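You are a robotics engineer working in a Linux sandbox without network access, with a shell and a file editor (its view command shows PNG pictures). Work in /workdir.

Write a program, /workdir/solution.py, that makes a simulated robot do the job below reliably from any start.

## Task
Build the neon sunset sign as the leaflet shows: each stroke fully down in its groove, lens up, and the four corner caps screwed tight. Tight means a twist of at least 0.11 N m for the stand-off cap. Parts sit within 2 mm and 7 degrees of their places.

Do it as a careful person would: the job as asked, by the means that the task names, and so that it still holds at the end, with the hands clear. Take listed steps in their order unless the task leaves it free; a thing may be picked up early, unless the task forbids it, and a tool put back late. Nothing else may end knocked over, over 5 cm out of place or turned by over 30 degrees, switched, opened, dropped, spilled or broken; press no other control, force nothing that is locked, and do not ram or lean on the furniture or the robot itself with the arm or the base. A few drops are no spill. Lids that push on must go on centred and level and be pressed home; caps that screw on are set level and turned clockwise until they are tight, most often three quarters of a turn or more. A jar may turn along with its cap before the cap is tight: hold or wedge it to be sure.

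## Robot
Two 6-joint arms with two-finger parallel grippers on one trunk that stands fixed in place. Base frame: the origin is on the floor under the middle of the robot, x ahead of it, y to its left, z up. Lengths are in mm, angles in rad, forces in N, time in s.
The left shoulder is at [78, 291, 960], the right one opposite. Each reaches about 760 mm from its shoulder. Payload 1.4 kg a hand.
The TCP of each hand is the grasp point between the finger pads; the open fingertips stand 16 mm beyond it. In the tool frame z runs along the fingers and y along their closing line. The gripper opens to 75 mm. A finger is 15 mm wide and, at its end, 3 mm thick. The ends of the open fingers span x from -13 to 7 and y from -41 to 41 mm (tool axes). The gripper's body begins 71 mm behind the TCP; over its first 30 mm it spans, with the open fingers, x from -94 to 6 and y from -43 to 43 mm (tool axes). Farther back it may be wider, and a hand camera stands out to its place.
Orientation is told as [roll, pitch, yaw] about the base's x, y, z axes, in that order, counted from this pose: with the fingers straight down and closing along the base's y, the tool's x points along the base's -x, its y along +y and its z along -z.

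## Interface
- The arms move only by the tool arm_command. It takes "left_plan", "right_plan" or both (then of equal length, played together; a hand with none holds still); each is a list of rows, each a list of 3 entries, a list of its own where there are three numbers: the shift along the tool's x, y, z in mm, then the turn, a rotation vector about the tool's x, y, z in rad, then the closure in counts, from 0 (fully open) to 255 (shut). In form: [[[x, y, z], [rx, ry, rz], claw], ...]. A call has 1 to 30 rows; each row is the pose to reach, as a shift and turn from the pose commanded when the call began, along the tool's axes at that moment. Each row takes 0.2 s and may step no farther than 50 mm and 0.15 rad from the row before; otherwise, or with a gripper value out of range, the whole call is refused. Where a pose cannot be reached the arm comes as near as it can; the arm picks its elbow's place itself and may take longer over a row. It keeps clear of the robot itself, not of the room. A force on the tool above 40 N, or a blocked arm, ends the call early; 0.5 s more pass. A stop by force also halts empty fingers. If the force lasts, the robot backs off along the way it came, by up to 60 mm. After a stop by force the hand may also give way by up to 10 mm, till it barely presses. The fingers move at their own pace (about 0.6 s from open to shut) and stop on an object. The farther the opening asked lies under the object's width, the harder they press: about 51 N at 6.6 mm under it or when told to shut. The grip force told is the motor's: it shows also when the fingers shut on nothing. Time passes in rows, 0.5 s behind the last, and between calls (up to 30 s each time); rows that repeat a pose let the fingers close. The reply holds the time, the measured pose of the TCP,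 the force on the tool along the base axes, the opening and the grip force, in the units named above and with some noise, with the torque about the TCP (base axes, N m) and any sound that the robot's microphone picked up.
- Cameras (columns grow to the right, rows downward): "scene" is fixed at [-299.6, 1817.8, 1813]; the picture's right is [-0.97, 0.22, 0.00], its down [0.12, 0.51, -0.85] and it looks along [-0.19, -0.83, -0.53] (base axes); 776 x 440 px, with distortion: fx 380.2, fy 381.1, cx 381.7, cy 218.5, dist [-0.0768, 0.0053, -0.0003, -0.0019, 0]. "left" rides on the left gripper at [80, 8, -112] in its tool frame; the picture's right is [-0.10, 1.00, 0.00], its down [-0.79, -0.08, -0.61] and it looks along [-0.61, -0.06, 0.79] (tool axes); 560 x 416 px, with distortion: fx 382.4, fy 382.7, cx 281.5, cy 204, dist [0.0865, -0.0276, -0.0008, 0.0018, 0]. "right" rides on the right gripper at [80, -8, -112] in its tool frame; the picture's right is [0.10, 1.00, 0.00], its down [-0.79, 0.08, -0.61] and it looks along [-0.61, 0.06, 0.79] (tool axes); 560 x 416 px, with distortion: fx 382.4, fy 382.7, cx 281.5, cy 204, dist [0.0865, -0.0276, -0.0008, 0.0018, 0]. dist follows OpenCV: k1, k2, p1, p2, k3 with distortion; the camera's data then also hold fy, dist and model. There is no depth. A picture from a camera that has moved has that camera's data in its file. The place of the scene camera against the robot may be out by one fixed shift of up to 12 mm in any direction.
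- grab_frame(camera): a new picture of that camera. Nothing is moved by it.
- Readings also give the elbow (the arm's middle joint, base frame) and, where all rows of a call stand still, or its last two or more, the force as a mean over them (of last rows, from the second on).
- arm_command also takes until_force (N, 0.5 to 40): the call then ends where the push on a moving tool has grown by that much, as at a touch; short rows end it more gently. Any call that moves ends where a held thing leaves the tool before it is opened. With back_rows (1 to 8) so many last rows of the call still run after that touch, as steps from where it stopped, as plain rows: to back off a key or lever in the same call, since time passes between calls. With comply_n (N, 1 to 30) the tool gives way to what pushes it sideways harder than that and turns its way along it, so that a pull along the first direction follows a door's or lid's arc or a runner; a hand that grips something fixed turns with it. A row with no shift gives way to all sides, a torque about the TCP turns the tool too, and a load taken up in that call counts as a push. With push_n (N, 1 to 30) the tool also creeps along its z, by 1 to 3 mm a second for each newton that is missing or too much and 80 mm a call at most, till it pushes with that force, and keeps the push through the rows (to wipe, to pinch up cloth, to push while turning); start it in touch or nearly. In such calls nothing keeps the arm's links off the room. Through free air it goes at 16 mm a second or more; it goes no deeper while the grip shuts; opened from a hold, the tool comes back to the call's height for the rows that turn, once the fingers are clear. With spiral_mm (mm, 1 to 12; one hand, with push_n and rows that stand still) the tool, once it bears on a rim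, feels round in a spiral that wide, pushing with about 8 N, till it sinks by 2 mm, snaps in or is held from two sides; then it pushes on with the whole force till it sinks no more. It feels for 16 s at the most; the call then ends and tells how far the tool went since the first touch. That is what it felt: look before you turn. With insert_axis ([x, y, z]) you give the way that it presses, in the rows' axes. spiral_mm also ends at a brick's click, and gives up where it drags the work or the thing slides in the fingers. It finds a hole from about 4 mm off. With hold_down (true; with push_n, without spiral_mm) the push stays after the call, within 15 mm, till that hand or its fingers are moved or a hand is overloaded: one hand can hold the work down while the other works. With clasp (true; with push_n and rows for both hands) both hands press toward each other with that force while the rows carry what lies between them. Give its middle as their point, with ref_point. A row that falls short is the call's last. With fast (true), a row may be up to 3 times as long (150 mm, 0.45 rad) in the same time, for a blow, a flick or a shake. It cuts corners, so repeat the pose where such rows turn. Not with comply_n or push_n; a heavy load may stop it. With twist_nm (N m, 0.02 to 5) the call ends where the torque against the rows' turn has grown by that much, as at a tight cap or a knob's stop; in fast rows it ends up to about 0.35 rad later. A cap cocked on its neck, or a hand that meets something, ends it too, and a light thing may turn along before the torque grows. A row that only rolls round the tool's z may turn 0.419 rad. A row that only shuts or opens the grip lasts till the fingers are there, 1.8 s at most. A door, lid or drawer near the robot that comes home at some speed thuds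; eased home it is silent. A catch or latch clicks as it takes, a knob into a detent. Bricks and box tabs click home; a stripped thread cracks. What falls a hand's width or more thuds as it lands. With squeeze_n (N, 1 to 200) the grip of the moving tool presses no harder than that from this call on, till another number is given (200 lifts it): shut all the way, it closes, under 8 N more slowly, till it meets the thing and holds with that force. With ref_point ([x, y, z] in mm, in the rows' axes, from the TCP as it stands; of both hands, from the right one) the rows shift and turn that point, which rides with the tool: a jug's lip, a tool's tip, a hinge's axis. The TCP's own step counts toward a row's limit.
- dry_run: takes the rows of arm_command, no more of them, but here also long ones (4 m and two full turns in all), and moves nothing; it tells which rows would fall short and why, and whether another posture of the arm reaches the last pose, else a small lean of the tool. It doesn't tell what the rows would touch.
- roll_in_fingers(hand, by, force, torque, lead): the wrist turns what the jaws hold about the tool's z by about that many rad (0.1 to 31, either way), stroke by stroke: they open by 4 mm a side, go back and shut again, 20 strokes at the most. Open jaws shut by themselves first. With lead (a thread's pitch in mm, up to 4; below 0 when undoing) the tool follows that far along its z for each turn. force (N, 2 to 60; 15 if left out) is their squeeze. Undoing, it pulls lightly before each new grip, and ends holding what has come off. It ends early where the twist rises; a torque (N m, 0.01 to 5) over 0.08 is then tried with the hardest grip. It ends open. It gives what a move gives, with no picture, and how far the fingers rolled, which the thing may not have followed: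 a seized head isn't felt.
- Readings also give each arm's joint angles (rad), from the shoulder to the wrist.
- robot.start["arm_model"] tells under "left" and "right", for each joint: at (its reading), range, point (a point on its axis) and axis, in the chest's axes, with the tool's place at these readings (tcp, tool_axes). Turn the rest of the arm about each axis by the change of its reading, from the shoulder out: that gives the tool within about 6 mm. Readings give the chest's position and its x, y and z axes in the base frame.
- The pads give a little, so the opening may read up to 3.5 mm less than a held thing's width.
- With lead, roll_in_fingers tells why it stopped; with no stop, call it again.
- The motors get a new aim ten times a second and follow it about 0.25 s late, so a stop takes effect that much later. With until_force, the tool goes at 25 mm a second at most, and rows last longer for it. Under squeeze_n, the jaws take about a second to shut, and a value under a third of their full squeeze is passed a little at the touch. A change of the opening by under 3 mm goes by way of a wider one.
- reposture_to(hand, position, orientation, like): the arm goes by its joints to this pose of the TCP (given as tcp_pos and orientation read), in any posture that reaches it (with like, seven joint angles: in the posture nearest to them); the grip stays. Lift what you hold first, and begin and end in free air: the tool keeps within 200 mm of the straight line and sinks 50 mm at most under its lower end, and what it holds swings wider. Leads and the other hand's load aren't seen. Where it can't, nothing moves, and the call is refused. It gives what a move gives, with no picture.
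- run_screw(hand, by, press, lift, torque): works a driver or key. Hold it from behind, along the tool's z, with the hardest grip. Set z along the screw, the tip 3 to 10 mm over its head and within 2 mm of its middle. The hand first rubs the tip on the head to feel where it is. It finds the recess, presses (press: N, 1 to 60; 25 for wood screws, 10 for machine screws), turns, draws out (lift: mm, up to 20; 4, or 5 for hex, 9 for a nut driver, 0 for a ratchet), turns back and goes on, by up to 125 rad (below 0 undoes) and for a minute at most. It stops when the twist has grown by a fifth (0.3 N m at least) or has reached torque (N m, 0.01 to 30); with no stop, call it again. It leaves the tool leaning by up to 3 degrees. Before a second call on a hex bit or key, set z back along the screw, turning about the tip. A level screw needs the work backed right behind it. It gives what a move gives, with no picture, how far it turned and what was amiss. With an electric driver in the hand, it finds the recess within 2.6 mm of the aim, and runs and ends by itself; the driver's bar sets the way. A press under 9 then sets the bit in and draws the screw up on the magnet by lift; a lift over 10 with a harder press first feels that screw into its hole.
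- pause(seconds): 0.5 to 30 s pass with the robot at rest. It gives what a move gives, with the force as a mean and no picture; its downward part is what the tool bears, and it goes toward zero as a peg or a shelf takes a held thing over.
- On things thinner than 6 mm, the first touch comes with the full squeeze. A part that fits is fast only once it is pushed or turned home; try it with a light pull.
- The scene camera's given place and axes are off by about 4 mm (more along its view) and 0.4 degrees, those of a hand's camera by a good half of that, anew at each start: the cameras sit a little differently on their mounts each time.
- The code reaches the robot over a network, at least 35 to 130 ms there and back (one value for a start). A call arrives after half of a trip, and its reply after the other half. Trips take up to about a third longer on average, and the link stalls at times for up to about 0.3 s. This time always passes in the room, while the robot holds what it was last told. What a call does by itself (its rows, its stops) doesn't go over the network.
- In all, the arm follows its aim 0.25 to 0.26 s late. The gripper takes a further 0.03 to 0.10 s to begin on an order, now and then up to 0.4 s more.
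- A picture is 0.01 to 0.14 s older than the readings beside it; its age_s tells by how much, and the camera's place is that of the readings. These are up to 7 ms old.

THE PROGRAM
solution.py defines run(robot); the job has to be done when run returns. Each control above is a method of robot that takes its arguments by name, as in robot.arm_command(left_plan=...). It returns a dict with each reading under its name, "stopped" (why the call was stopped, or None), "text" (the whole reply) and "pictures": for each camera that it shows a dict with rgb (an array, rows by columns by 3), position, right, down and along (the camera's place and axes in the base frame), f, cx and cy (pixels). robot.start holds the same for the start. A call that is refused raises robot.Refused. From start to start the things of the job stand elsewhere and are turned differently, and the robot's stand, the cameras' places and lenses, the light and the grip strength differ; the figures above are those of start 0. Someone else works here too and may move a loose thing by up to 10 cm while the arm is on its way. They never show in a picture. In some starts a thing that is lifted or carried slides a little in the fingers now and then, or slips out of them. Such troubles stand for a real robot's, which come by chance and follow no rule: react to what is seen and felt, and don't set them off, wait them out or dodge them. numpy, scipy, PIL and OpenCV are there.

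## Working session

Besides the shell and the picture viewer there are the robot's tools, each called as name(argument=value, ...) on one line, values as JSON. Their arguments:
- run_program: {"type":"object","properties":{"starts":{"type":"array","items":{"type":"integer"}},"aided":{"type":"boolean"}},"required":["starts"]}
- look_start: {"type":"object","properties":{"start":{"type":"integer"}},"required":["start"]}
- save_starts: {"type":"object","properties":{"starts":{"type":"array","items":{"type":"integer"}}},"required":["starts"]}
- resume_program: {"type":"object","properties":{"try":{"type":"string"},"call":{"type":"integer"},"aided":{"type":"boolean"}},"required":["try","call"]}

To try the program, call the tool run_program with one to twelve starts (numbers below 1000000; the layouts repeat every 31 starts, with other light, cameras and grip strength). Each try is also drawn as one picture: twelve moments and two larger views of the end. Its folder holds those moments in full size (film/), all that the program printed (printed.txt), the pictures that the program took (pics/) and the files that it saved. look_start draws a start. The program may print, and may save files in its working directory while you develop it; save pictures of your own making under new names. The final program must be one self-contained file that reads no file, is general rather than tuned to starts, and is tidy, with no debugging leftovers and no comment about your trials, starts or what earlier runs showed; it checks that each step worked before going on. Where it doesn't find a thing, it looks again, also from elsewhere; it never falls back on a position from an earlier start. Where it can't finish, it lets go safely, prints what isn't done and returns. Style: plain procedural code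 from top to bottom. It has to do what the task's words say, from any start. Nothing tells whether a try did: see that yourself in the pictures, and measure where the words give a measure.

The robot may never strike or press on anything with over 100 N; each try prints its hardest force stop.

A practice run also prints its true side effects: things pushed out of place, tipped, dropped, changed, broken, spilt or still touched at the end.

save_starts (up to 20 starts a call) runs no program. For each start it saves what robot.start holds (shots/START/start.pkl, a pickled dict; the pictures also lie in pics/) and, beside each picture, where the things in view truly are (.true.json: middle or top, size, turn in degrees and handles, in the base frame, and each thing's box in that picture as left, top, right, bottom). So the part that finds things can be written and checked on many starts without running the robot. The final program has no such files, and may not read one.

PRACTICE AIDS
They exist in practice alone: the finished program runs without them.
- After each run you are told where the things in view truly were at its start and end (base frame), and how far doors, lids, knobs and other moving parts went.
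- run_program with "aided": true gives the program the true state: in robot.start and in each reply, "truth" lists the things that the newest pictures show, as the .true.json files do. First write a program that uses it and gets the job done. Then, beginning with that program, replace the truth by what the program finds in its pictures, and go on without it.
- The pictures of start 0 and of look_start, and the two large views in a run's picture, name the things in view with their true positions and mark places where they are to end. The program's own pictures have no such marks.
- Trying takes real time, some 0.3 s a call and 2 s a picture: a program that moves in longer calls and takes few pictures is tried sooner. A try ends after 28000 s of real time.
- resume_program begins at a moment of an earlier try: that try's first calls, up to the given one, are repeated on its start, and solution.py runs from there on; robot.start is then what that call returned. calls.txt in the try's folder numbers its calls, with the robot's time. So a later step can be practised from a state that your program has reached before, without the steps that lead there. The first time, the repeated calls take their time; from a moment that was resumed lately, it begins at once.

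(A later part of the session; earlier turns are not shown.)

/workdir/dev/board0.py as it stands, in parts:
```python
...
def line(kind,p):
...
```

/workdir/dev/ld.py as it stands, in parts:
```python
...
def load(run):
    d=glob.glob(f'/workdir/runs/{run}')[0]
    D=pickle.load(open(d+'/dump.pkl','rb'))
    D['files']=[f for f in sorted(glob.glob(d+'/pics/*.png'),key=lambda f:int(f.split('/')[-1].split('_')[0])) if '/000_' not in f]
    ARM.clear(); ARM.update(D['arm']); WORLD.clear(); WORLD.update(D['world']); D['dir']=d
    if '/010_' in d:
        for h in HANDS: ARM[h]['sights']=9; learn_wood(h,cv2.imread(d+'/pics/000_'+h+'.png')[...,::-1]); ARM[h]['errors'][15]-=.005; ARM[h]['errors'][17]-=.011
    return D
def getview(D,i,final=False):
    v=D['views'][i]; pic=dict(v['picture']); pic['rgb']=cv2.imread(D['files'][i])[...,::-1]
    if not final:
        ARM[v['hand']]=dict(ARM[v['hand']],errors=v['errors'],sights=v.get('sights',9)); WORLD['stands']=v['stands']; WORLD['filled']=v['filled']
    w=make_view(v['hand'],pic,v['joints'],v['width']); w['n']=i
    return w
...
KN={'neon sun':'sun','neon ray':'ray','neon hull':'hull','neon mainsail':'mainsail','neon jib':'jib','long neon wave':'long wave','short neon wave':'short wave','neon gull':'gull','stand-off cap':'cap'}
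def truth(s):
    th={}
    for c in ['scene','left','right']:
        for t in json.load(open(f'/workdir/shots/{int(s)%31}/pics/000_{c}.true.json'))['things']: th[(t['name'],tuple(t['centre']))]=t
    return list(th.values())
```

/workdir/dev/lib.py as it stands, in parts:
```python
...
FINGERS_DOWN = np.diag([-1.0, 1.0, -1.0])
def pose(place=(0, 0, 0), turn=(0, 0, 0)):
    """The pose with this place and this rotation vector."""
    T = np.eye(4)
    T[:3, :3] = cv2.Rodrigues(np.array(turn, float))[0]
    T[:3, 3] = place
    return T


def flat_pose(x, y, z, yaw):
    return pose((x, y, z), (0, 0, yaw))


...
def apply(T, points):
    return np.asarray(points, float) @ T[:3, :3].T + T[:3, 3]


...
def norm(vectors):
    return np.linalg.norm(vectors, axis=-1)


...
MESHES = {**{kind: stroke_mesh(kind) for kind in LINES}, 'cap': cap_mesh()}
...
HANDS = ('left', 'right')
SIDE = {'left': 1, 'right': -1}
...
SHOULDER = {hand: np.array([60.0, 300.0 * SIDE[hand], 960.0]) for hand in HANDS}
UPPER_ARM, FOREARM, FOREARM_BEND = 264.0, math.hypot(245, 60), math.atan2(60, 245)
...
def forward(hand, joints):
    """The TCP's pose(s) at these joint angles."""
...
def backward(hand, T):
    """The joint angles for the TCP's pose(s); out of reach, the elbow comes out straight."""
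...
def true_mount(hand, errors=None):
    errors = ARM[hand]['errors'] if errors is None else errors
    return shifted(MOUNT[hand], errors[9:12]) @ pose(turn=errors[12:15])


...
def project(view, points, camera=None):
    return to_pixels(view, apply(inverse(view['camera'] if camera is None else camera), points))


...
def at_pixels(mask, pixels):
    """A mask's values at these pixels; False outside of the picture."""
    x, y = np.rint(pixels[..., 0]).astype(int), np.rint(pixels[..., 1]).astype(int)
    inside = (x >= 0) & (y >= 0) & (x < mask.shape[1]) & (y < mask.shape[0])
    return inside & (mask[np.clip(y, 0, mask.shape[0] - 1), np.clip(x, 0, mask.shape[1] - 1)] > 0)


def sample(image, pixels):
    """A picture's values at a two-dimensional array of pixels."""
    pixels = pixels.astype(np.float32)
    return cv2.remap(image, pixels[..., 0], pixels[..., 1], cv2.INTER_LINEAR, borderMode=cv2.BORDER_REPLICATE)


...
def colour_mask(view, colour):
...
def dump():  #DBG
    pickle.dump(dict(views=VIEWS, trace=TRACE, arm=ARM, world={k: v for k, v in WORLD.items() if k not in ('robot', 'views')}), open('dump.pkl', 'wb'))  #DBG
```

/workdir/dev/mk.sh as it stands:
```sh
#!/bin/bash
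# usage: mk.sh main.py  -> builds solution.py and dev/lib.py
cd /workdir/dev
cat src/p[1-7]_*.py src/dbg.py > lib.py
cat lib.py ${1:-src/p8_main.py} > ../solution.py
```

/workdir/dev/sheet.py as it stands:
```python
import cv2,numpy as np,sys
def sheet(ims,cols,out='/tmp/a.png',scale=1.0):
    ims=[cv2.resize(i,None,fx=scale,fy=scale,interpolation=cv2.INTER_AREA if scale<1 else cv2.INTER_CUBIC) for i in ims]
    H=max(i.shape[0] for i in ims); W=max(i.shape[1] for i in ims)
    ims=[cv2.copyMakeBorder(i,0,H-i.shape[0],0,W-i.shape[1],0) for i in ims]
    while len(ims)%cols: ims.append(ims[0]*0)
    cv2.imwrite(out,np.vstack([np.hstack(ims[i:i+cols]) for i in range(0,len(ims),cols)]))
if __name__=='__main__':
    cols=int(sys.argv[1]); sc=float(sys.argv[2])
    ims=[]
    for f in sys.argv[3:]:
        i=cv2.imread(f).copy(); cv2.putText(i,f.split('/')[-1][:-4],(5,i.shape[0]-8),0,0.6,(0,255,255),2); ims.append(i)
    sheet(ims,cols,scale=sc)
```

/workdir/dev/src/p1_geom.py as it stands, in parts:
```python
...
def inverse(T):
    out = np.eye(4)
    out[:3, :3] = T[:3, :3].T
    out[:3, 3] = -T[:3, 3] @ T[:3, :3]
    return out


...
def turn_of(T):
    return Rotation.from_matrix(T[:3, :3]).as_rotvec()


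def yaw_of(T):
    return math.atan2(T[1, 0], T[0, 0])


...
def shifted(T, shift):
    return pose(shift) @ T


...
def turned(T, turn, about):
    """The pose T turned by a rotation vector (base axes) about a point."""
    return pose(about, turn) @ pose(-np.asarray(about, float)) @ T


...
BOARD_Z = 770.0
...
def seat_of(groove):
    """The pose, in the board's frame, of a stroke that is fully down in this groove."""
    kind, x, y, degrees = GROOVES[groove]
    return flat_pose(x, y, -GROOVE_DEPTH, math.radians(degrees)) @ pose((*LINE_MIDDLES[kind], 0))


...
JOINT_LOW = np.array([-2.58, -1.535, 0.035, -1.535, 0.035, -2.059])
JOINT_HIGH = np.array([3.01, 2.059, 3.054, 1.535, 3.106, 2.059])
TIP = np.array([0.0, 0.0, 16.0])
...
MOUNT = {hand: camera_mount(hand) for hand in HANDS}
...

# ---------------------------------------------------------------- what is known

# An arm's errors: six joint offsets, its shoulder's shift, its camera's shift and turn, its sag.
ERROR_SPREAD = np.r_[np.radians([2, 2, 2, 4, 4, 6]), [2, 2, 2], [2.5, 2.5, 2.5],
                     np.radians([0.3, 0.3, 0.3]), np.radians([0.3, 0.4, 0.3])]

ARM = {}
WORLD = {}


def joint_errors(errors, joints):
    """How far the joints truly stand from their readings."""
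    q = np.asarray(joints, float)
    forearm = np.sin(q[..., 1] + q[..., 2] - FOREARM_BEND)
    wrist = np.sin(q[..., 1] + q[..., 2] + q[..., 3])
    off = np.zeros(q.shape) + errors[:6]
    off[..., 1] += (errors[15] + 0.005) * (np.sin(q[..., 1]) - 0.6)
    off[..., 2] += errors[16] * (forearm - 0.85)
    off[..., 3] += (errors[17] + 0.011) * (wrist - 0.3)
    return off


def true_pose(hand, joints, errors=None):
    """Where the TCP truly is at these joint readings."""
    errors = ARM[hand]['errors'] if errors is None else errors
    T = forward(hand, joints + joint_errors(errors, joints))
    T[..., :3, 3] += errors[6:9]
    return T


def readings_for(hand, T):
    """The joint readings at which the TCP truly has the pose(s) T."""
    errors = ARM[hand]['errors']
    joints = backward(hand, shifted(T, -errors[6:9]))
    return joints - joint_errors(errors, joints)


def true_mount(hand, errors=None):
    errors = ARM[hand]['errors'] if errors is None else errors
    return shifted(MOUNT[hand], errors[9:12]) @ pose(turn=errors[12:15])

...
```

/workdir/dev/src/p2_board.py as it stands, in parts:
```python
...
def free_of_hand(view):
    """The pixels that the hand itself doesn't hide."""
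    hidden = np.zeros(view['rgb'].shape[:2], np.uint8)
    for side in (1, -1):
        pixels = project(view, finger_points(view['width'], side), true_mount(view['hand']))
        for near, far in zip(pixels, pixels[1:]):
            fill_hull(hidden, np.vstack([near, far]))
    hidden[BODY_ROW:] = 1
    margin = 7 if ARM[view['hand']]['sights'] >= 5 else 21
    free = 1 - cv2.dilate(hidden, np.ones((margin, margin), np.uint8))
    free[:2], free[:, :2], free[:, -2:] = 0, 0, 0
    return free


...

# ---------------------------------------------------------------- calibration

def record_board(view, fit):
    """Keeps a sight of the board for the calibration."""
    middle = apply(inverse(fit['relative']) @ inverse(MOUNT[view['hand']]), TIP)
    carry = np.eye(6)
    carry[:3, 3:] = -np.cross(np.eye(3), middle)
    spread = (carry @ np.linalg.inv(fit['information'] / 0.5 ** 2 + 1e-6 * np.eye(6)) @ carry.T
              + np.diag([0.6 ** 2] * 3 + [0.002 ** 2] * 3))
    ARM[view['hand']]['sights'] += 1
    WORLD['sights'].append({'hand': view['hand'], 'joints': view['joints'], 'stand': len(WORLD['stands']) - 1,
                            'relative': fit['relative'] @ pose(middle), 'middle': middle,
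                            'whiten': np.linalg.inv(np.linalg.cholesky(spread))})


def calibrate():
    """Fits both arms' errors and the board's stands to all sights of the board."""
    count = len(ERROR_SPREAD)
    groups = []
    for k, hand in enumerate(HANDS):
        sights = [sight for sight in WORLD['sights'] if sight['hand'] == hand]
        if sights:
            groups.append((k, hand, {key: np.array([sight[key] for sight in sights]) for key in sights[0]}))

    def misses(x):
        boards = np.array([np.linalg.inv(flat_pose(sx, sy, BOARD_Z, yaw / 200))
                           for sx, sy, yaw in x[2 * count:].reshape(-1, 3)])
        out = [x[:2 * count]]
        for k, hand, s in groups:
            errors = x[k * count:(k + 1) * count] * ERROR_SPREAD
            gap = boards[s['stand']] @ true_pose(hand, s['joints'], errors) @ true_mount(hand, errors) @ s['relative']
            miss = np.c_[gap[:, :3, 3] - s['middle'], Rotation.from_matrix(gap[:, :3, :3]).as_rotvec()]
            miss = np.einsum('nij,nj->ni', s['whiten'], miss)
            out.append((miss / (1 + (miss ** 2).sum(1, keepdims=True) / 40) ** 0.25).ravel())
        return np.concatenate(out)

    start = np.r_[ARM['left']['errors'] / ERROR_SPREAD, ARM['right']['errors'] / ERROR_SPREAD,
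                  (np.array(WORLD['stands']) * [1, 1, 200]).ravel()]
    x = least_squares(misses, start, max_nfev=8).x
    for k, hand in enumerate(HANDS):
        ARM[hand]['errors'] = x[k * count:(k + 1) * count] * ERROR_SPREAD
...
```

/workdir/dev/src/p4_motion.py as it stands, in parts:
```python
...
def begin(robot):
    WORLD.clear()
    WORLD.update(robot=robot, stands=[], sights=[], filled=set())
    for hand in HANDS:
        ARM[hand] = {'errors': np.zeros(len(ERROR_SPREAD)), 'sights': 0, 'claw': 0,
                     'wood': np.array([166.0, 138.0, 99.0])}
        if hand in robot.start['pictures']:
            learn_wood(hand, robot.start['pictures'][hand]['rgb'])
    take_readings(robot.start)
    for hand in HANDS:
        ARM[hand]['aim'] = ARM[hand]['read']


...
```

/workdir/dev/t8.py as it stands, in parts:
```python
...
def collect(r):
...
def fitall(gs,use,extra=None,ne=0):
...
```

```bash
cd /workdir/dev; cat > t9.py <<'EOF'
from t8 import *
def torques(h,q,hx=-35,hz=-80):
    s=SIDE[h]; T=forward(h,q); hd=-s*q[:,0]; u=np.c_[np.cos(hd),np.sin(hd),0*hd]; w=np.c_[-np.sin(hd),np.cos(hd),0*hd]
    el=q[:,1]+q[:,2]-FOREARM_BEND; pitch=q[:,1]+q[:,2]+q[:,3]-math.pi
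    r1=20; r2=r1+264*np.sin(q[:,1]); r3=r2+FOREARM*np.sin(el); r4=r3-74*np.sin(pitch)
    c=T[:,:3,:3]@np.array([hx,0,hz])+T[:,:3,3]; r5=((c-SHOULDER[h])*u).sum(1); l5=((c-SHOULDER[h])*w).sum(1)
    m=[1.3,0.9,0.45,0.4,0.75]; R=[(r1+r2)/2,(r2+r3)/2,(r3+r4)/2,r4,r5]
    t2=sum(a*(b-r1) for a,b in zip(m,R)); t3=sum(a*(b-r2) for a,b in zip(m[1:],R[1:])); t4=sum(a*(b-r3) for a,b in zip(m[2:],R[2:]))
    t5=-m[4]*l5*np.cos(pitch)*s
    return np.c_[t2,t3,t4,t5]*9.81e-3
def mk(feat):
    def extra(h,q,e):
        t=torques(h,q); off=np.zeros(q.shape)+e[:6]; E=e[18:]
        off[:,1]+=E[0]*(t[:,0]-9)/3; off[:,2]+=E[1]*(t[:,1]-4.5); off[:,3]+=E[2]*t[:,2]*2; off[:,4]+=E[3]*t[:,3]*2
        if feat>=1: off[:,3]+=E[4]*np.tanh(t[:,2]/.1); off[:,4]+=E[5]*np.tanh(t[:,3]/.1)
        T=forward(h,q+off); 
        if feat>=2: T=pose(SHOULDER[h],[E[6],E[7],0])@pose(-SHOULDER[h])@T
        T[:,:3,3]+=e[6:9]
        return T@true_mount(h,e)
    return extra
np.set_printoptions(linewidth=200,suppress=True)
for r in ['1','11','17','19','24']:
    gs=collect(r); print(r)
    for f in (0,1,2):
        x,sp,O,b=fitall(gs,1,mk(f),8); X=x[:52].reshape(2,26); print('   ',(X[:,18:]*.573).round(2).tolist(), X[:,8].round(1))
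EOF
python t9.py
```

```text
1
use 1 board [0.89 0.57 0.74 0.14 0.16 0.11] marks [1.59 0.9 ] 5.4 prior 10.8
    [[0.23, 0.05, 0.17, 0.4, 0.0, -0.0, -0.0, -0.0], [0.27, 0.32, 0.13, 0.01, 0.0, 0.0, -0.0, 0.0]] [ 0.5 -0.7]
use 1 board [0.87 0.61 0.71 0.14 0.16 0.11] marks [1.56 0.88] 5.8 prior 10.6
    [[0.22, 0.05, 0.11, -0.03, 0.07, 0.15, -0.0, -0.0], [0.27, 0.34, -0.01, 0.27, 0.16, -0.09, 0.0, 0.0]] [ 0.5 -0.6]
use 1 board [0.5  0.39 0.35 0.05 0.06 0.1 ] marks [0.53 0.67] 2.0 prior 15.5
    [[0.17, 0.02, 0.13, 0.08, 0.07, 0.13, 0.04, -0.31], [0.09, 0.21, 0.11, 0.08, 0.2, 0.03, 0.06, -1.3]] [ 0.6 -0.1]
11
use 1 board [0.83 0.56 0.36 0.05 0.11 0.1 ] marks [0.82 1.03] 3.1 prior 8.3
    [[0.1, 0.13, 0.08, 0.29, 0.0, 0.0, -0.0, -0.0], [0.18, 0.14, -0.05, 0.08, 0.0, -0.0, -0.0, -0.0]] [-0.3 -0.2]
use 1 board [0.84 0.5  0.38 0.06 0.11 0.1 ] marks [0.77 1.03] 3.0 prior 8.1
    [[0.1, 0.14, 0.01, 0.07, 0.11, 0.07, 0.0, 0.0], [0.19, 0.14, -0.01, -0.08, -0.06, 0.05, -0.0, -0.0]] [-0.1 -0.3]
use 1 board [0.64 0.48 0.4  0.06 0.07 0.09] marks [0.65 0.86] 2.4 prior 11.9
    [[0.05, 0.11, 0.06, 0.17, 0.17, 0.09, 0.0, -0.59], [0.1, 0.13, 0.08, -0.03, -0.01, 0.1, 0.11, -0.65]] [-0.  -0.2]
17
use 1 board [0.77 0.65 0.52 0.15 0.18 0.17] marks [1.34 1.04] 4.2 prior 10.5
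    [[0.3, 0.24, 0.0, 0.27, 0.0, 0.0, -0.0, 0.0], [0.25, 0.2, 0.15, 0.15, 0.0, -0.0, 0.0, 0.0]] [0.3 0.8]
use 1 board [0.77 0.66 0.51 0.14 0.18 0.18] marks [1.32 1.04] 4.1 prior 10.6
    [[0.3, 0.24, -0.01, -0.2, 0.02, 0.15, 0.0, 0.0], [0.25, 0.2, 0.17, -0.03, -0.02, 0.06, -0.0, -0.0]] [0.3 0.9]
use 1 board [0.55 0.55 0.24 0.12 0.13 0.16] marks [0.56 0.83] 2.4 prior 11.9
    [[0.17, 0.12, 0.11, 0.11, 0.06, 0.09, 0.08, -0.92], [0.21, 0.17, 0.15, 0.02, 0.04, 0.06, -0.2, -0.42]] [0.3 0.8]
19
use 1 board [0.62 1.08 0.52 0.22 0.09 0.11] marks [1.52 2.06] 11.1 prior 15.2
    [[0.27, 0.15, 0.1, 0.38, 0.0, -0.0, -0.0, 0.0], [0.3, 0.3, 0.1, 0.34, -0.0, 0.0, 0.0, -0.0]] [-0.1 -0.4]
use 1 board [0.66 1.06 0.5  0.23 0.09 0.1 ] marks [1.5  2.03] 10.7 prior 15.3
    [[0.25, 0.16, -0.0, 0.26, 0.16, 0.05, 0.0, 0.0], [0.29, 0.32, 0.04, 0.28, 0.06, 0.02, 0.0, -0.0]] [ 0.2 -0.2]
use 1 board [0.53 0.6  0.44 0.09 0.05 0.1 ] marks [0.82 1.99] 10.3 prior 16.1
    [[0.13, 0.13, 0.13, -0.27, 0.22, 0.32, 0.09, -0.98], [0.13, 0.25, 0.1, 0.13, 0.09, 0.12, -0.07, -0.8]] [ 0.4 -0.1]
24
use 1 board [0.77 0.49 0.68 0.1  0.16 0.1 ] marks [1.36 0.87] 6.8 prior 13.8
    [[0.27, 0.12, 0.13, 0.12, 0.0, -0.0, -0.0, 0.0], [0.27, 0.11, 0.24, 0.0, 0.0, 0.0, -0.0, 0.0]] [ 0.3 -0.2]
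use 1 board [0.76 0.5  0.68 0.1  0.16 0.1 ] marks [1.34 0.88] 6.7 prior 13.9
    [[0.27, 0.12, 0.13, -0.19, 0.0, 0.1, 0.0, 0.0], [0.26, 0.09, 0.19, 0.18, 0.05, -0.06, 0.0, 0.0]] [ 0.3 -0.2]
use 1 board [0.4  0.28 0.41 0.06 0.07 0.09] marks [0.53 0.72] 2.0 prior 13.9
    [[0.13, 0.03, 0.24, 0.07, 0.05, 0.05, 0.07, -0.85], [0.15, 0.07, 0.2, 0.08, 0.09, 0.05, -0.07, -0.69]] [ 0.5 -0. ]
```

```bash
cd /workdir/dev; cat > t10.py <<'EOF'
from t8 import *
import io,contextlib
src=open('t9.py').read(); exec(src[src.index('def torques'):src.index('def mk')])
def batch(turn,about):
    M=np.tile(np.eye(4),(len(turn),1,1)); M[:,:3,:3]=Rotation.from_rotvec(turn).as_matrix(); M[:,:3,3]=about-M[:,:3,:3]@about; return M
def mk(names):
    def extra(h,q,e):
        t=torques(h,q); off=np.zeros(q.shape)+e[:6]; E=dict(zip(names,e[18:])); g=lambda k:E.get(k,0)
        off[:,1]+=(0.0025+e[15]*.3)*(t[:,0]-9)/3; off[:,2]+=(.0025+e[16]*.3)*(t[:,1]-4.5); off[:,3]+=(.002+e[17]*.3)*t[:,2]*2+.0017*np.tanh(t[:,2]/.1); off[:,4]+=.002*t[:,3]*2+.0017*np.tanh(t[:,3]/.1)
        for j in range(6): off[:,j]+=g('s%d'%j)*(q[:,j]-[.5,.7,1.2,1,1.57,0][j])*2
        T=forward(h,q+off); hd=-SIDE[h]*q[:,0]; u=np.c_[np.cos(hd),np.sin(hd),0*hd]; w=np.c_[-np.sin(hd),np.cos(hd),0*hd]
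        T=batch(u*g('rad')+[g('tx'),g('ty'),0],SHOULDER[h])@T
        T[:,:3,3]+=e[6:9]+w*g('lat')*300+u*g('out')*300
        return T@true_mount(h,e)
    return extra
np.set_printoptions(linewidth=200,suppress=True)
for names in [[],['ty'],['rad'],['s0'],['lat'],['ty','tx'],['ty','rad'],['ty','s0'],['ty','lat','out'],['ty','s1','s2','s3'],['ty','s4','s5']]:
    o=[]
    for r in ['1','11','17','24']:
        gs=collect(r)
        with contextlib.redirect_stdout(io.StringIO()): x,sp,O,b=fitall(gs,1,mk(names),len(names))
        n=18+len(names); X=x[:2*n].reshape(2,n); o.append('%.2f %s'%(np.sqrt((b**2).mean()),(X[:,18:]*.573).round(1).tolist()))
    print(names,*o)
EOF
python t10.py; grep -o 'chest axes.*' ../runs/010_start24/calls.txt | head -2; python -c "
import pickle;D=pickle.load(open('../runs/010_start24/dump.pkl','rb'))
for t in D['trace'][::12]: print(t[1]['chest position'],t[1]['chest axes'])"
```

```text
[] 1.28 [[], []] 0.95 [[], []] 1.22 [[], []] 1.17 [[], []]
['ty'] 0.64 [[-0.4], [-1.2]] 0.82 [[-0.6], [-0.6]] 0.69 [[-1.0], [-0.7]] 0.64 [[-0.9], [-0.8]]
['rad'] 1.12 [[0.3], [-1.0]] 0.92 [[0.3], [-0.5]] 1.06 [[0.9], [-0.5]] 1.04 [[0.9], [-0.5]]
['s0'] 1.26 [[-0.0], [-0.3]] 0.94 [[-0.2], [-0.2]] 1.21 [[-0.3], [-0.1]] 1.17 [[-0.1], [-0.1]]
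['lat'] 0.92 [[-0.3], [1.5]] 0.87 [[-0.4], [0.6]] 0.88 [[-1.2], [0.6]] 0.89 [[-1.3], [0.6]]
['ty', 'tx'] 0.63 [[-0.3, 0.0], [-1.3, 0.1]] 0.80 [[-0.5, 0.0], [-0.7, 0.1]] 0.71 [[-1.0, 0.1], [-0.5, -0.2]] 0.65 [[-0.9, 0.0], [-0.8, -0.0]]
['ty', 'rad'] 0.64 [[-0.3, 0.1], [-1.2, -0.0]] 0.81 [[-0.6, -0.1], [-0.5, -0.2]] 0.69 [[-1.0, 0.1], [-0.6, -0.2]] 0.64 [[-0.9, 0.0], [-0.8, -0.1]]
['ty', 's0'] 0.64 [[-0.4, 0.1], [-1.2, -0.0]] 0.82 [[-0.5, -0.1], [-0.5, -0.1]] 0.72 [[-1.0, -0.1], [-0.7, -0.1]] 0.65 [[-0.9, 0.0], [-0.8, -0.0]]
['ty', 'lat', 'out'] 0.62 [[-0.3, -0.0, -0.0], [-1.0, 0.3, -0.4]] 0.79 [[-0.4, -0.1, -0.4], [-0.4, 0.2, -0.5]] 0.67 [[-0.9, -0.1, -0.2], [-0.6, 0.2, -0.1]] 0.64 [[-0.8, -0.3, -0.1], [-0.8, 0.1, -0.0]]
['ty', 's1', 's2', 's3'] 0.64 [[-0.4, 0.0, 0.0, -0.0], [-1.2, -0.0, -0.1, -0.0]] 0.80 [[-0.5, 0.0, 0.0, 0.1], [-0.6, 0.1, 0.1, 0.1]] 0.69 [[-1.0, -0.0, -0.0, 0.0], [-0.7, -0.0, -0.0, 0.0]] 0.64 [[-0.9, -0.1, -0.0, -0.1], [-0.8, 0.1, 0.0, -0.0]]
['ty', 's4', 's5'] 0.63 [[-0.4, -0.0, -0.0], [-1.2, 0.1, -0.0]] 0.81 [[-0.6, -0.0, -0.0], [-0.6, 0.1, -0.0]] 0.69 [[-1.0, -0.0, -0.0], [-0.7, 0.1, -0.0]] 0.64 [[-0.9, 0.1, -0.0], [-0.8, 0.1, 0.0]]
[-0.2, -0.0, 960.1] [[1.0, 0.0, 0.0], [0.0, 1.0, 0.0], [0.0, 0.0, 1.0]]
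[-0.2, -0.0, 960.1] [[1.0, 0.0, 0.0], [0.0, 1.0, 0.0], [0.0, 0.0, 1.0]]
[-0.2, -0.0, 960.1] [[1.0, 0.0, 0.0], [0.0, 1.0, 0.0], [0.0, 0.0, 1.0]]
[-0.2, -0.0, 960.1] [[1.0, 0.0, 0.0], [0.0, 1.0, 0.0], [0.0, 0.0, 1.0]]
```

```bash
cd /workdir/dev; cat > t11.py <<'EOF'
from ld import *
np.set_printoptions(linewidth=200,suppress=True)
for r in ['1','11','17','24']:
    D=load('010_start'+r)
    for h in HANDS:
        E=[];M=[];prev=None;Q=[]
        for tag,rep,aims in D['trace']:
            T=pose(rep[h+'_tcp_pos']); T[:3,:3]=Rotation.from_euler('xyz',rep[h+'_orientation']).as_matrix()@FINGERS_DOWN
            q=backward(h,T); a=backward(h,aims[h])
            if prev is not None and np.abs(a-prev).max()>0.01: E.append(np.degrees(a-q)); M.append(a-prev); Q.append(q)
            prev=a
        E=np.array(E);M=np.array(M); o=[]
        for j in range(6):
            p=M[:,j]>0.03; n=M[:,j]<-0.03
            o.append('+%.2f~%.2f -%.2f~%.2f |'%(np.median(E[p,j]),E[p,j].std(),np.median(E[n,j]),E[n,j].std()))
        print(r,h[0],*o)
print(D['trace'][5][1]['text'])
EOF
python t11.py 2>&1 | sed 's/+-/+m/g; s/--/-m/g'
```

```text
1 l +0.09~0.23 -0.09~0.17 | +0.30~0.22 -m0.46~0.17 | +0.31~0.31 -m0.16~0.31 | +0.15~0.24 -m0.17~0.30 | +0.30~0.11 -m0.16~0.16 | +0.10~0.29 -m0.30~0.06 |
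1 r +0.08~0.13 -m0.09~0.22 | +0.22~0.12 -m0.39~0.17 | +0.12~0.18 -m0.21~0.28 | +0.26~0.19 -m0.34~0.16 | +0.40~0.09 -m0.23~0.07 | +0.13~0.16 -m0.08~0.13 |
11 l +0.10~0.14 -0.04~0.17 | +0.40~0.23 -m0.20~0.18 | +0.06~0.20 -m0.34~0.39 | +0.31~0.31 -m0.26~0.25 | +0.45~0.10 -m0.18~0.11 | +0.22~0.17 -m0.23~0.04 |
11 r +0.06~0.12 -m0.13~0.16 | +0.38~0.16 -m0.19~0.26 | +0.20~0.19 -m0.33~0.30 | +0.04~0.21 -m0.10~0.25 | +0.35~0.12 -m0.48~0.02 | +0.14~0.10 -m0.13~0.10 |
17 l +m0.02~0.10 -m0.12~0.22 | +0.47~0.10 -m0.25~0.14 | +0.01~0.23 -m0.35~0.17 | +0.35~0.15 -m0.28~0.28 | +0.38~0.08 -m0.20~0.01 | +0.06~0.17 -m0.11~0.21 |
17 r +0.09~0.17 -m0.16~0.20 | +0.18~0.28 -m0.34~0.19 | +0.32~0.22 -m0.08~0.43 | +0.16~0.28 -m0.23~0.27 | +0.45~0.01 -m0.20~0.02 | +0.07~0.15 -m0.19~0.14 |
24 l +0.17~0.18 -0.11~0.40 | +0.46~0.38 -m0.50~0.30 | +0.33~0.41 -m0.60~0.77 | +0.28~0.44 -m0.15~0.48 | +0.43~0.09 -m0.26~0.12 | +0.31~0.23 -m0.16~0.43 |
24 r +m0.03~0.22 -m0.14~0.24 | +0.22~0.38 -m0.25~0.53 | +0.05~0.65 -0.02~0.51 | +0.45~0.25 -m0.29~0.35 | +0.10~0.03 -m0.13~0.18 | +0.16~0.18 -m0.13~0.13 |
t: 15.2
left_tcp_pos: [428.9, -21.3, 823.8]
left_orientation: [0.019, -0.356, -1.622]
left_force: [-4.6, 4.8, -1.3]
left_mean force: [-2.16, 1.65, -0.32]
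left_wrist_torque: [-0.04, -0.09, -0.05]
left_width: 0.0
left_grasp_force: 45.2
left_joint angles: [0.693, 0.84, 0.0, 1.25, 0.819, 1.3, -0.892]
left_elbow: [229.6, 163.2, 1135.6]
right_tcp_pos: [229.0, -428.5, 964.2]
right_orientation: [-0.002, 0.01, -0.598]
right_force: [1.2, -1.6, 0.5]
right_mean force: [0.79, -0.3, 0.63]
right_wrist_torque: [0.01, 0.03, -0.01]
right_width: 74.9
right_grasp_force: 0.1
right_joint angles: [-0.641, -0.049, 0.0, 1.939, 1.262, 1.574, -0.04]
right_elbow: [67.1, -305.3, 1223.0]
left joints allow a turn about the tool's z of: [1.047, -2.967]
chest position: [-0.2, -0.0, 960.1]
chest axes: [[1.0, 0.0, 0.0], [0.0, 1.0, 0.0], [0.0, 0.0, 1.0]]
```

```bash
cd /workdir/dev; cat > t12.py <<'EOF'
from ld import *
import collections
names=collections.Counter()
for s in range(31):
    T=truth(s); b=[t for t in T if 'board' in t['name']][0]
    for t in T:
        if t['name'] not in KN: names[t['name']]+=1
    L=[t for t in T if t['name']=='leaflet']
    far=[]
    for t in T:
        if t['name'] in KN:
            k=KN[t['name']]; P=apply(flat_pose(*t['centre'][:2],0,math.radians(t['yaw'])),MESHES[k][:,5] if k!='cap' else np.zeros((1,3)))[:,:2]
            d=min(norm(P-SHOULDER[h][:2]).min() for h in HANDS)
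            if d>640: far.append('%s %d'%(k,d))
    print(s,b['centre'][:2],b['yaw'],[(t['centre'],t['yaw']) for t in L],*far,sep=' | ')
print(names)
EOF
python t12.py
```

```text
0 | [498.0, -26.0] | -95.0 | []
1 | [481.0, 70.0] | -90.0 | [] | mainsail 653
2 | [480.0, -7.0] | -92.0 | []
3 | [480.0, -60.0] | -90.0 | []
4 | [418.0, -94.0] | -86.0 | []
5 | [396.0, -61.0] | -92.0 | []
6 | [524.0, -106.0] | -88.0 | [] | ray 666 | hull 649
7 | [480.0, -60.0] | -90.0 | []
8 | [530.0, -160.0] | -90.0 | [] | hull 675
9 | [473.0, 42.0] | -83.0 | []
10 | [492.0, -21.0] | -85.0 | []
11 | [601.0, 8.0] | 87.0 | []
12 | [590.0, -66.0] | -92.0 | [] | ray 698 | mainsail 677
13 | [404.0, -128.0] | -86.0 | []
14 | [369.0, 93.0] | -90.0 | [([697.0, 22.0, 873.0], -92.0)]
15 | [530.0, -10.0] | -90.0 | [] | ray 665
16 | [530.0, -110.0] | -90.0 | []
17 | [524.0, -52.0] | 94.0 | [] | sun 663 | ray 707 | short wave 682
18 | [424.0, -62.0] | -89.0 | []
19 | [535.0, -59.0] | -179.0 | []
20 | [530.0, -60.0] | -90.0 | [] | ray 642 | long wave 667
21 | [498.0, 59.0] | -91.0 | [] | long wave 647
22 | [464.0, 0.0] | -84.0 | []
23 | [428.0, -93.0] | -94.0 | [] | long wave 683
24 | [480.0, -110.0] | -90.0 | [] | hull 649
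25 | [430.0, 40.0] | -90.0 | []
26 | [529.0, 55.0] | -89.0 | [] | sun 674
27 | [527.0, -1.0] | -89.0 | []
28 | [530.0, 40.0] | -90.0 | [] | ray 698 | ray 661
29 | [480.0, -110.0] | -90.0 | []
30 | [461.0, 39.0] | -92.0 | [] | sun 670
Counter({'grooved backboard': 31, 'leaflet': 1})
```

```bash
cd /workdir/dev; cat > t13.py <<'EOF'
from ld import *
ims=[]
for r in ['24','17','11']:
    D=load('010_start'+r)
    x,y=np.meshgrid(np.arange(150,1000,2.),np.arange(-700,750,2.)); P=np.dstack([x,y,x*0+740])
    acc=np.zeros(x.shape+(3,)); n=np.zeros(x.shape); wood=n*0
    for i in range(len(D['views'])):
        v=getview(D,i,True); px=project(v,P); e=v['camera'][:3,3]
        ok=at_pixels(v['free'],px)&(np.hypot(x-e[0],y-e[1])<2.0*(e[2]-740))
        acc+=sample(v['smooth'],px)*ok[...,None]; n+=ok; wood+=ok&at_pixels(colour_mask(v,'wood'),px)
    im=(acc/np.maximum(n,1)[...,None]).astype(np.uint8)[...,::-1].copy(); im[(wood==0)&(n>0)]//=np.uint8(2); im[(wood==0)&(n>0),2]+=100
    for g in range(200,1000,100): cv2.line(im,((g-150)//2,0),((g-150)//2,999),(255,255,0),1)
    for g in range(-600,700,200): cv2.line(im,(0,(g+700)//2),(999,(g+700)//2),(255,255,0),1)
    ims.append(im[::-1])
ims.append(cv2.imread('../shots/14/pics/000_scene.png')[:,:560])
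sheet(ims,4)
EOF
rm /tmp/a.png; python t13.py
```

```text
(no output)
```

View /tmp/a.png

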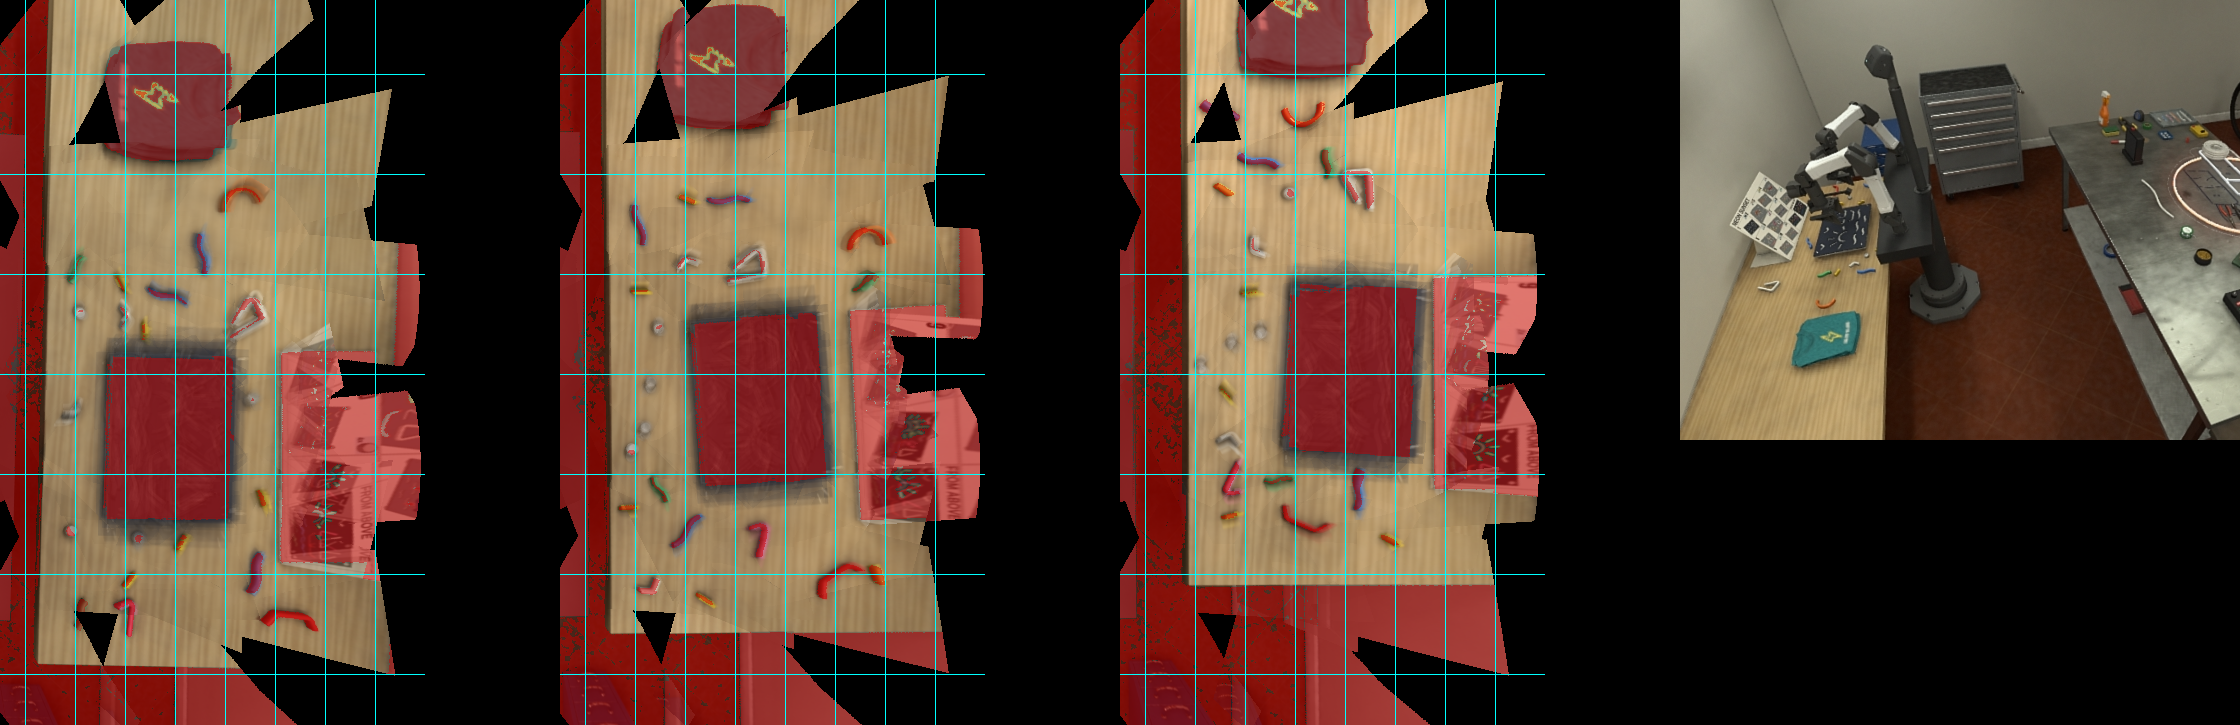

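```bash
cd /workdir/dev; python - <<'EOF'
s=open('src/p1_geom.py').read()
i=s.index("# ---------------------------------------------------------------- what is known")
s=s[:i]+'''# ---------------------------------------------------------------- what is known

# An arm's errors: six joint offsets, its base's shift, its camera's shift and turn, the sag of
# three joints and its base's lean.
ERROR_SPREAD = np.r_[np.radians([2, 2, 2, 4, 4, 6]), [2, 2, 2], [2.5, 2.5, 2.5],
                     np.radians([0.3, 0.3, 0.3]), np.radians([0.15, 0.3, 0.2, 0.4])]
USUAL_SAG = np.radians([0.22, 0.35, 0.25])
USUAL_LEAN = math.radians(-0.75)
WRIST_PLAY = math.radians(0.1)

ARM = {}
WORLD = {}


def joint_errors(errors, joints):
    """How far the joints truly stand from their readings."""
    q = np.asarray(joints, float)
    upper, fore = np.sin(q[..., 1]), np.sin(q[..., 1] + q[..., 2] - FOREARM_BEND)
    wrist = np.sin(q[..., 1] + q[..., 2] + q[..., 3]) + 0.12 * np.cos(q[..., 5])
    sideways = np.cos(q[..., 4]) - 0.25 * np.sin(q[..., 5])
    off = np.zeros(q.shape) + errors[:6]
    off[..., 1:4] += (errors[15:18] + USUAL_SAG) * np.stack(
        [1.3 * upper + fore + 0.3 * wrist - 1.7, 1.7 * fore + 0.6 * wrist - 1.6, 1.6 * wrist], -1)
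    off[..., 3] += WRIST_PLAY * np.tanh(wrist / 0.07)
    off[..., 4] += WRIST_PLAY * np.tanh(sideways / 0.08)
    return off


def base_error(hand, errors):
    return turned(pose(errors[6:9]), (0, errors[18] + USUAL_LEAN, 0), SHOULDER[hand])


def true_pose(hand, joints, errors=None):
    """Where the TCP truly is at these joint readings."""
    errors = ARM[hand]['errors'] if errors is None else errors
    return base_error(hand, errors) @ forward(hand, joints + joint_errors(errors, joints))


def true_joints(hand, T):
    return backward(hand, inverse(base_error(hand, ARM[hand]['errors'])) @ T)


def readings_of(hand, joints):
    errors = ARM[hand]['errors']
    return joints - joint_errors(errors, joints - joint_errors(errors, joints - errors[:6]))


def readings_for(hand, T):
    """The joint readings at which the TCP truly has the pose(s) T."""
    return readings_of(hand, true_joints(hand, T))


def true_mount(hand, errors=None):
    errors = ARM[hand]['errors'] if errors is None else errors
    return shifted(MOUNT[hand], errors[9:12]) @ pose(turn=errors[12:15])


def ease(hand, T):
    """The room, in rad, that the joints have at the pose(s) T; below 0 it is out of reach."""
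    joints = true_joints(hand, T)
    read = readings_of(hand, joints)
    room = np.minimum(read - JOINT_LOW, JOINT_HIGH - read).min(-1)
    elbow = np.minimum(read[..., 2], joints[..., 2])
    return np.minimum(np.minimum(room - 0.05, (elbow - 0.42) / 2), (2.75 - elbow) / 2)
'''
open('src/p1_geom.py','w').write(s)
s=open('src/p2_board.py').read()
i=s.index("# ---------------------------------------------------------------- calibration")
s=s[:i]+'''# ---------------------------------------------------------------- calibration

def record_board(view, fit):
    """Keeps a sight of the board for the calibration."""
    middle = apply(inverse(fit['relative']) @ inverse(MOUNT[view['hand']]), TIP)
    carry = np.eye(6)
    carry[:3, 3:] = -np.cross(np.eye(3), middle)
    spread = (carry @ np.linalg.inv(fit['information'] / 0.5 ** 2 + 1e-6 * np.eye(6)) @ carry.T
              + np.diag([0.6 ** 2] * 3 + [0.002 ** 2] * 3))
    ARM[view['hand']]['sights'].append({'joints': view['joints'], 'relative': fit['relative'] @ pose(middle),
                                        'middle': middle, 'whiten': np.linalg.inv(np.linalg.cholesky(spread))})


def stacked(records):
    return {key: np.array([record[key] for record in records]) for key in records[0]} if records else None


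def softened(misses, scale):
    return (misses / (1 + (misses ** 2).sum(1, keepdims=True) / scale) ** 0.25).ravel()


def calibrate(marks=()):
    """Fits both arms' errors and the board's place to the sights of the board and of loose things."""
    count = len(ERROR_SPREAD)
    sights = {hand: stacked(ARM[hand]['sights']) for hand in HANDS}
    marks = {hand: stacked([mark for mark in marks if mark['hand'] == hand]) for hand in HANDS}

    def misses(x):
        from_board = inverse(flat_pose(x[-3], x[-2], BOARD_Z, x[-1] / 200))
        out, places, things = [x[:-3]], [], []
        for hand, errors in zip(HANDS, x[:-3].reshape(2, count) * ERROR_SPREAD):
            mount = true_mount(hand, errors)
            if sights[hand]:
                gap = from_board @ true_pose(hand, sights[hand]['joints'], errors) @ mount @ sights[hand]['relative']
                miss = np.c_[gap[:, :3, 3] - sights[hand]['middle'], Rotation.from_matrix(gap[:, :3, :3]).as_rotvec()]
                out.append(softened(np.einsum('nij,nj->ni', sights[hand]['whiten'], miss), 40))
            if marks[hand]:
                cameras = true_pose(hand, marks[hand]['joints'], errors) @ mount
                eyes, lines = cameras[:, :3, 3], np.einsum('nij,nj->ni', cameras[:, :3, :3], marks[hand]['line'])
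                places += list(eyes + lines * ((marks[hand]['height'] - eyes[:, 2]) / lines[:, 2])[:, None])
                things += list(marks[hand]['thing'])
        if places:
            same = np.equal.outer(things, things)
            out.append(softened((places - same @ places / same.sum(1)[:, None])[:, :2] / 1.2, 6))
        return np.concatenate(out)

    board = WORLD['board']
    start = np.r_[ARM['left']['errors'] / ERROR_SPREAD, ARM['right']['errors'] / ERROR_SPREAD,
                  board[:2, 3], 200 * yaw_of(board)]
    x = least_squares(misses, start, max_nfev=8).x
    for hand, errors in zip(HANDS, x[:-3].reshape(2, count) * ERROR_SPREAD):
        ARM[hand]['errors'] = errors
    WORLD['board'] = flat_pose(x[-3], x[-2], BOARD_Z, x[-1] / 200)
    WORLD['misses'] = misses(x)  #DBG
'''
s=s.replace("ARM[view['hand']]['sights'] >= 5","len(ARM[view['hand']]['sights']) >= 5")
open('src/p2_board.py','w').write(s)
EOF
cat > src/dbg.py <<'EOF'

import pickle, time, copy  #DBG
VIEWS = []  #DBG
TRACE = []  #DBG
def log(*a):  #DBG
    line = ' '.join(str(x) for x in ['[%.0f c%d v%d]' % (WORLD.get('time', 0), WORLD.get('calls', 0), len(VIEWS) - 1)] + [np.round(x, 2).tolist() if isinstance(x, (np.ndarray, float, np.floating)) else x for x in a])  #DBG
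    open('log.txt', 'a').write(line + '\n')  #DBG
def trace(tag, reply, plans):  #DBG
    TRACE.append((tag, {k: v for k, v in reply.items() if k not in ('pictures', 'truth')}, {h: ARM[h]['aim'].copy() for h in HANDS}))  #DBG
    WORLD['calls'] = WORLD.get('calls', 0) + 1  #DBG
    extra = [l for l in reply['text'].split('\n') if l and not l.startswith(('left_', 'right_', 'chest', 't:')) and 'joints allow' not in l]  #DBG
    if extra: log('TEXT', *extra)  #DBG
def snapshot():  #DBG
    return copy.deepcopy(dict(arm=ARM, world={k: v for k, v in WORLD.items() if k not in ('robot', 'wood', 'seen', 'paper', 'fixtures', 'misses')}))  #DBG
def keep_view(view, picture):  #DBG
    WORLD['calls'] = WORLD.get('calls', 0) + 1  #DBG
    view['n'] = len(VIEWS)  #DBG
    s = snapshot()  #DBG
    for h in HANDS: s['arm'][h]['sights'] = [0] * len(s['arm'][h]['sights'])  #DBG
    VIEWS.append(dict(hand=view['hand'], joints=view['joints'], width=view['width'], picture={k: v for k, v in picture.items() if k != 'rgb'}, state=s, truth=WORLD.get('truth')))  #DBG
def dump():  #DBG
    pickle.dump(dict(views=VIEWS, trace=TRACE, arm=ARM, world={k: v for k, v in WORLD.items() if k not in ('robot', 'views')}), open('dump.pkl', 'wb'))  #DBG
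def off_seat(T, groove, board=None):  #DBG
    d = inverse((WORLD['board'] if board is None else board) @ seat_of(groove)) @ T  #DBG
    if d[0, 0] < 0: d = pose(turn=(0, 0, math.pi)) @ d  #DBG
    return np.r_[d[:3, 3], np.degrees(turn_of(d))]  #DBG
EOF
sed -i "s/'sights': 0/'sights': []/" src/p4_motion.py; ./mk.sh x_survey.py
cat > t14.py <<'EOF'
from ld import *
import time
for r in ['1','11','17','24']:
    D=pickle.load(open(f'../runs/010_start{r}/dump.pkl','rb')); gs=pickle.load(open(f'/tmp/lm{r}.pkl','rb'))
    for h in HANDS: ARM[h]=dict(errors=np.zeros(19),sights=[{k:s[k] for k in('joints','relative','middle','whiten')} for s in D['world']['sights'] if s['hand']==h])
    x,y,a=D['world']['stands'][0]; WORLD['board']=flat_pose(x,y,770,a)
    marks=[dict(hand=f['hand'],joints=f['joints'],line=f['c'],height=754 if f['kind']=='cap' else 748,thing=j) for j,g in enumerate(gs) for f in g]
    def spread():
        P=np.array([(lambda C:C[:3,3]+(C[:3,:3]@m['line'])*(m['height']-C[2,3])/(C[:3,:3]@m['line'])[2])(true_pose(m['hand'],m['joints'])@true_mount(m['hand'])) for m in marks]); t=[m['thing'] for m in marks]; S=np.equal.outer(t,t)
        return np.sqrt(((P-S@P/S.sum(1)[:,None])[:,:2]**2).mean()).round(2)
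    calibrate(); a=spread(); t0=time.time(); calibrate(marks); m=WORLD['misses']
    print(r,a,spread(),time.time()-t0,(m[:38]**2).sum().round(1),WORLD['board'][:2,3].round(),m[:38].reshape(2,19)[:,15:].round(1).tolist())
    q=ARM['left']['sights'][2]['joints']; print(np.abs(readings_for('left',true_pose('left',q))-q).max())
EOF
python t14.py
```

```text
1 0.99 0.66 0.2397763729095459 13.9 [479.  54.] [[0.4, -0.5, 0.3, 1.0], [-0.3, 0.4, 1.2, -1.2]]
3.4351973121626855e-07
11 1.03 0.79 0.27295899391174316 10.3 [592.   9.] [[-0.5, -0.1, 0.0, 0.6], [0.0, -0.2, -0.4, 0.5]]
5.371866830250482e-07
17 1.13 0.65 0.23468828201293945 8.5 [532. -49.] [[0.5, -0.1, 0.0, -0.6], [0.4, 0.3, 0.3, 0.2]]
6.012971853763815e-07
24 0.84 0.63 0.23697805404663086 14.1 [ 473. -123.] [[0.0, -0.6, 0.8, -0.4], [0.5, -0.2, 1.2, -0.0]]
1.1887217504780168e-06
```

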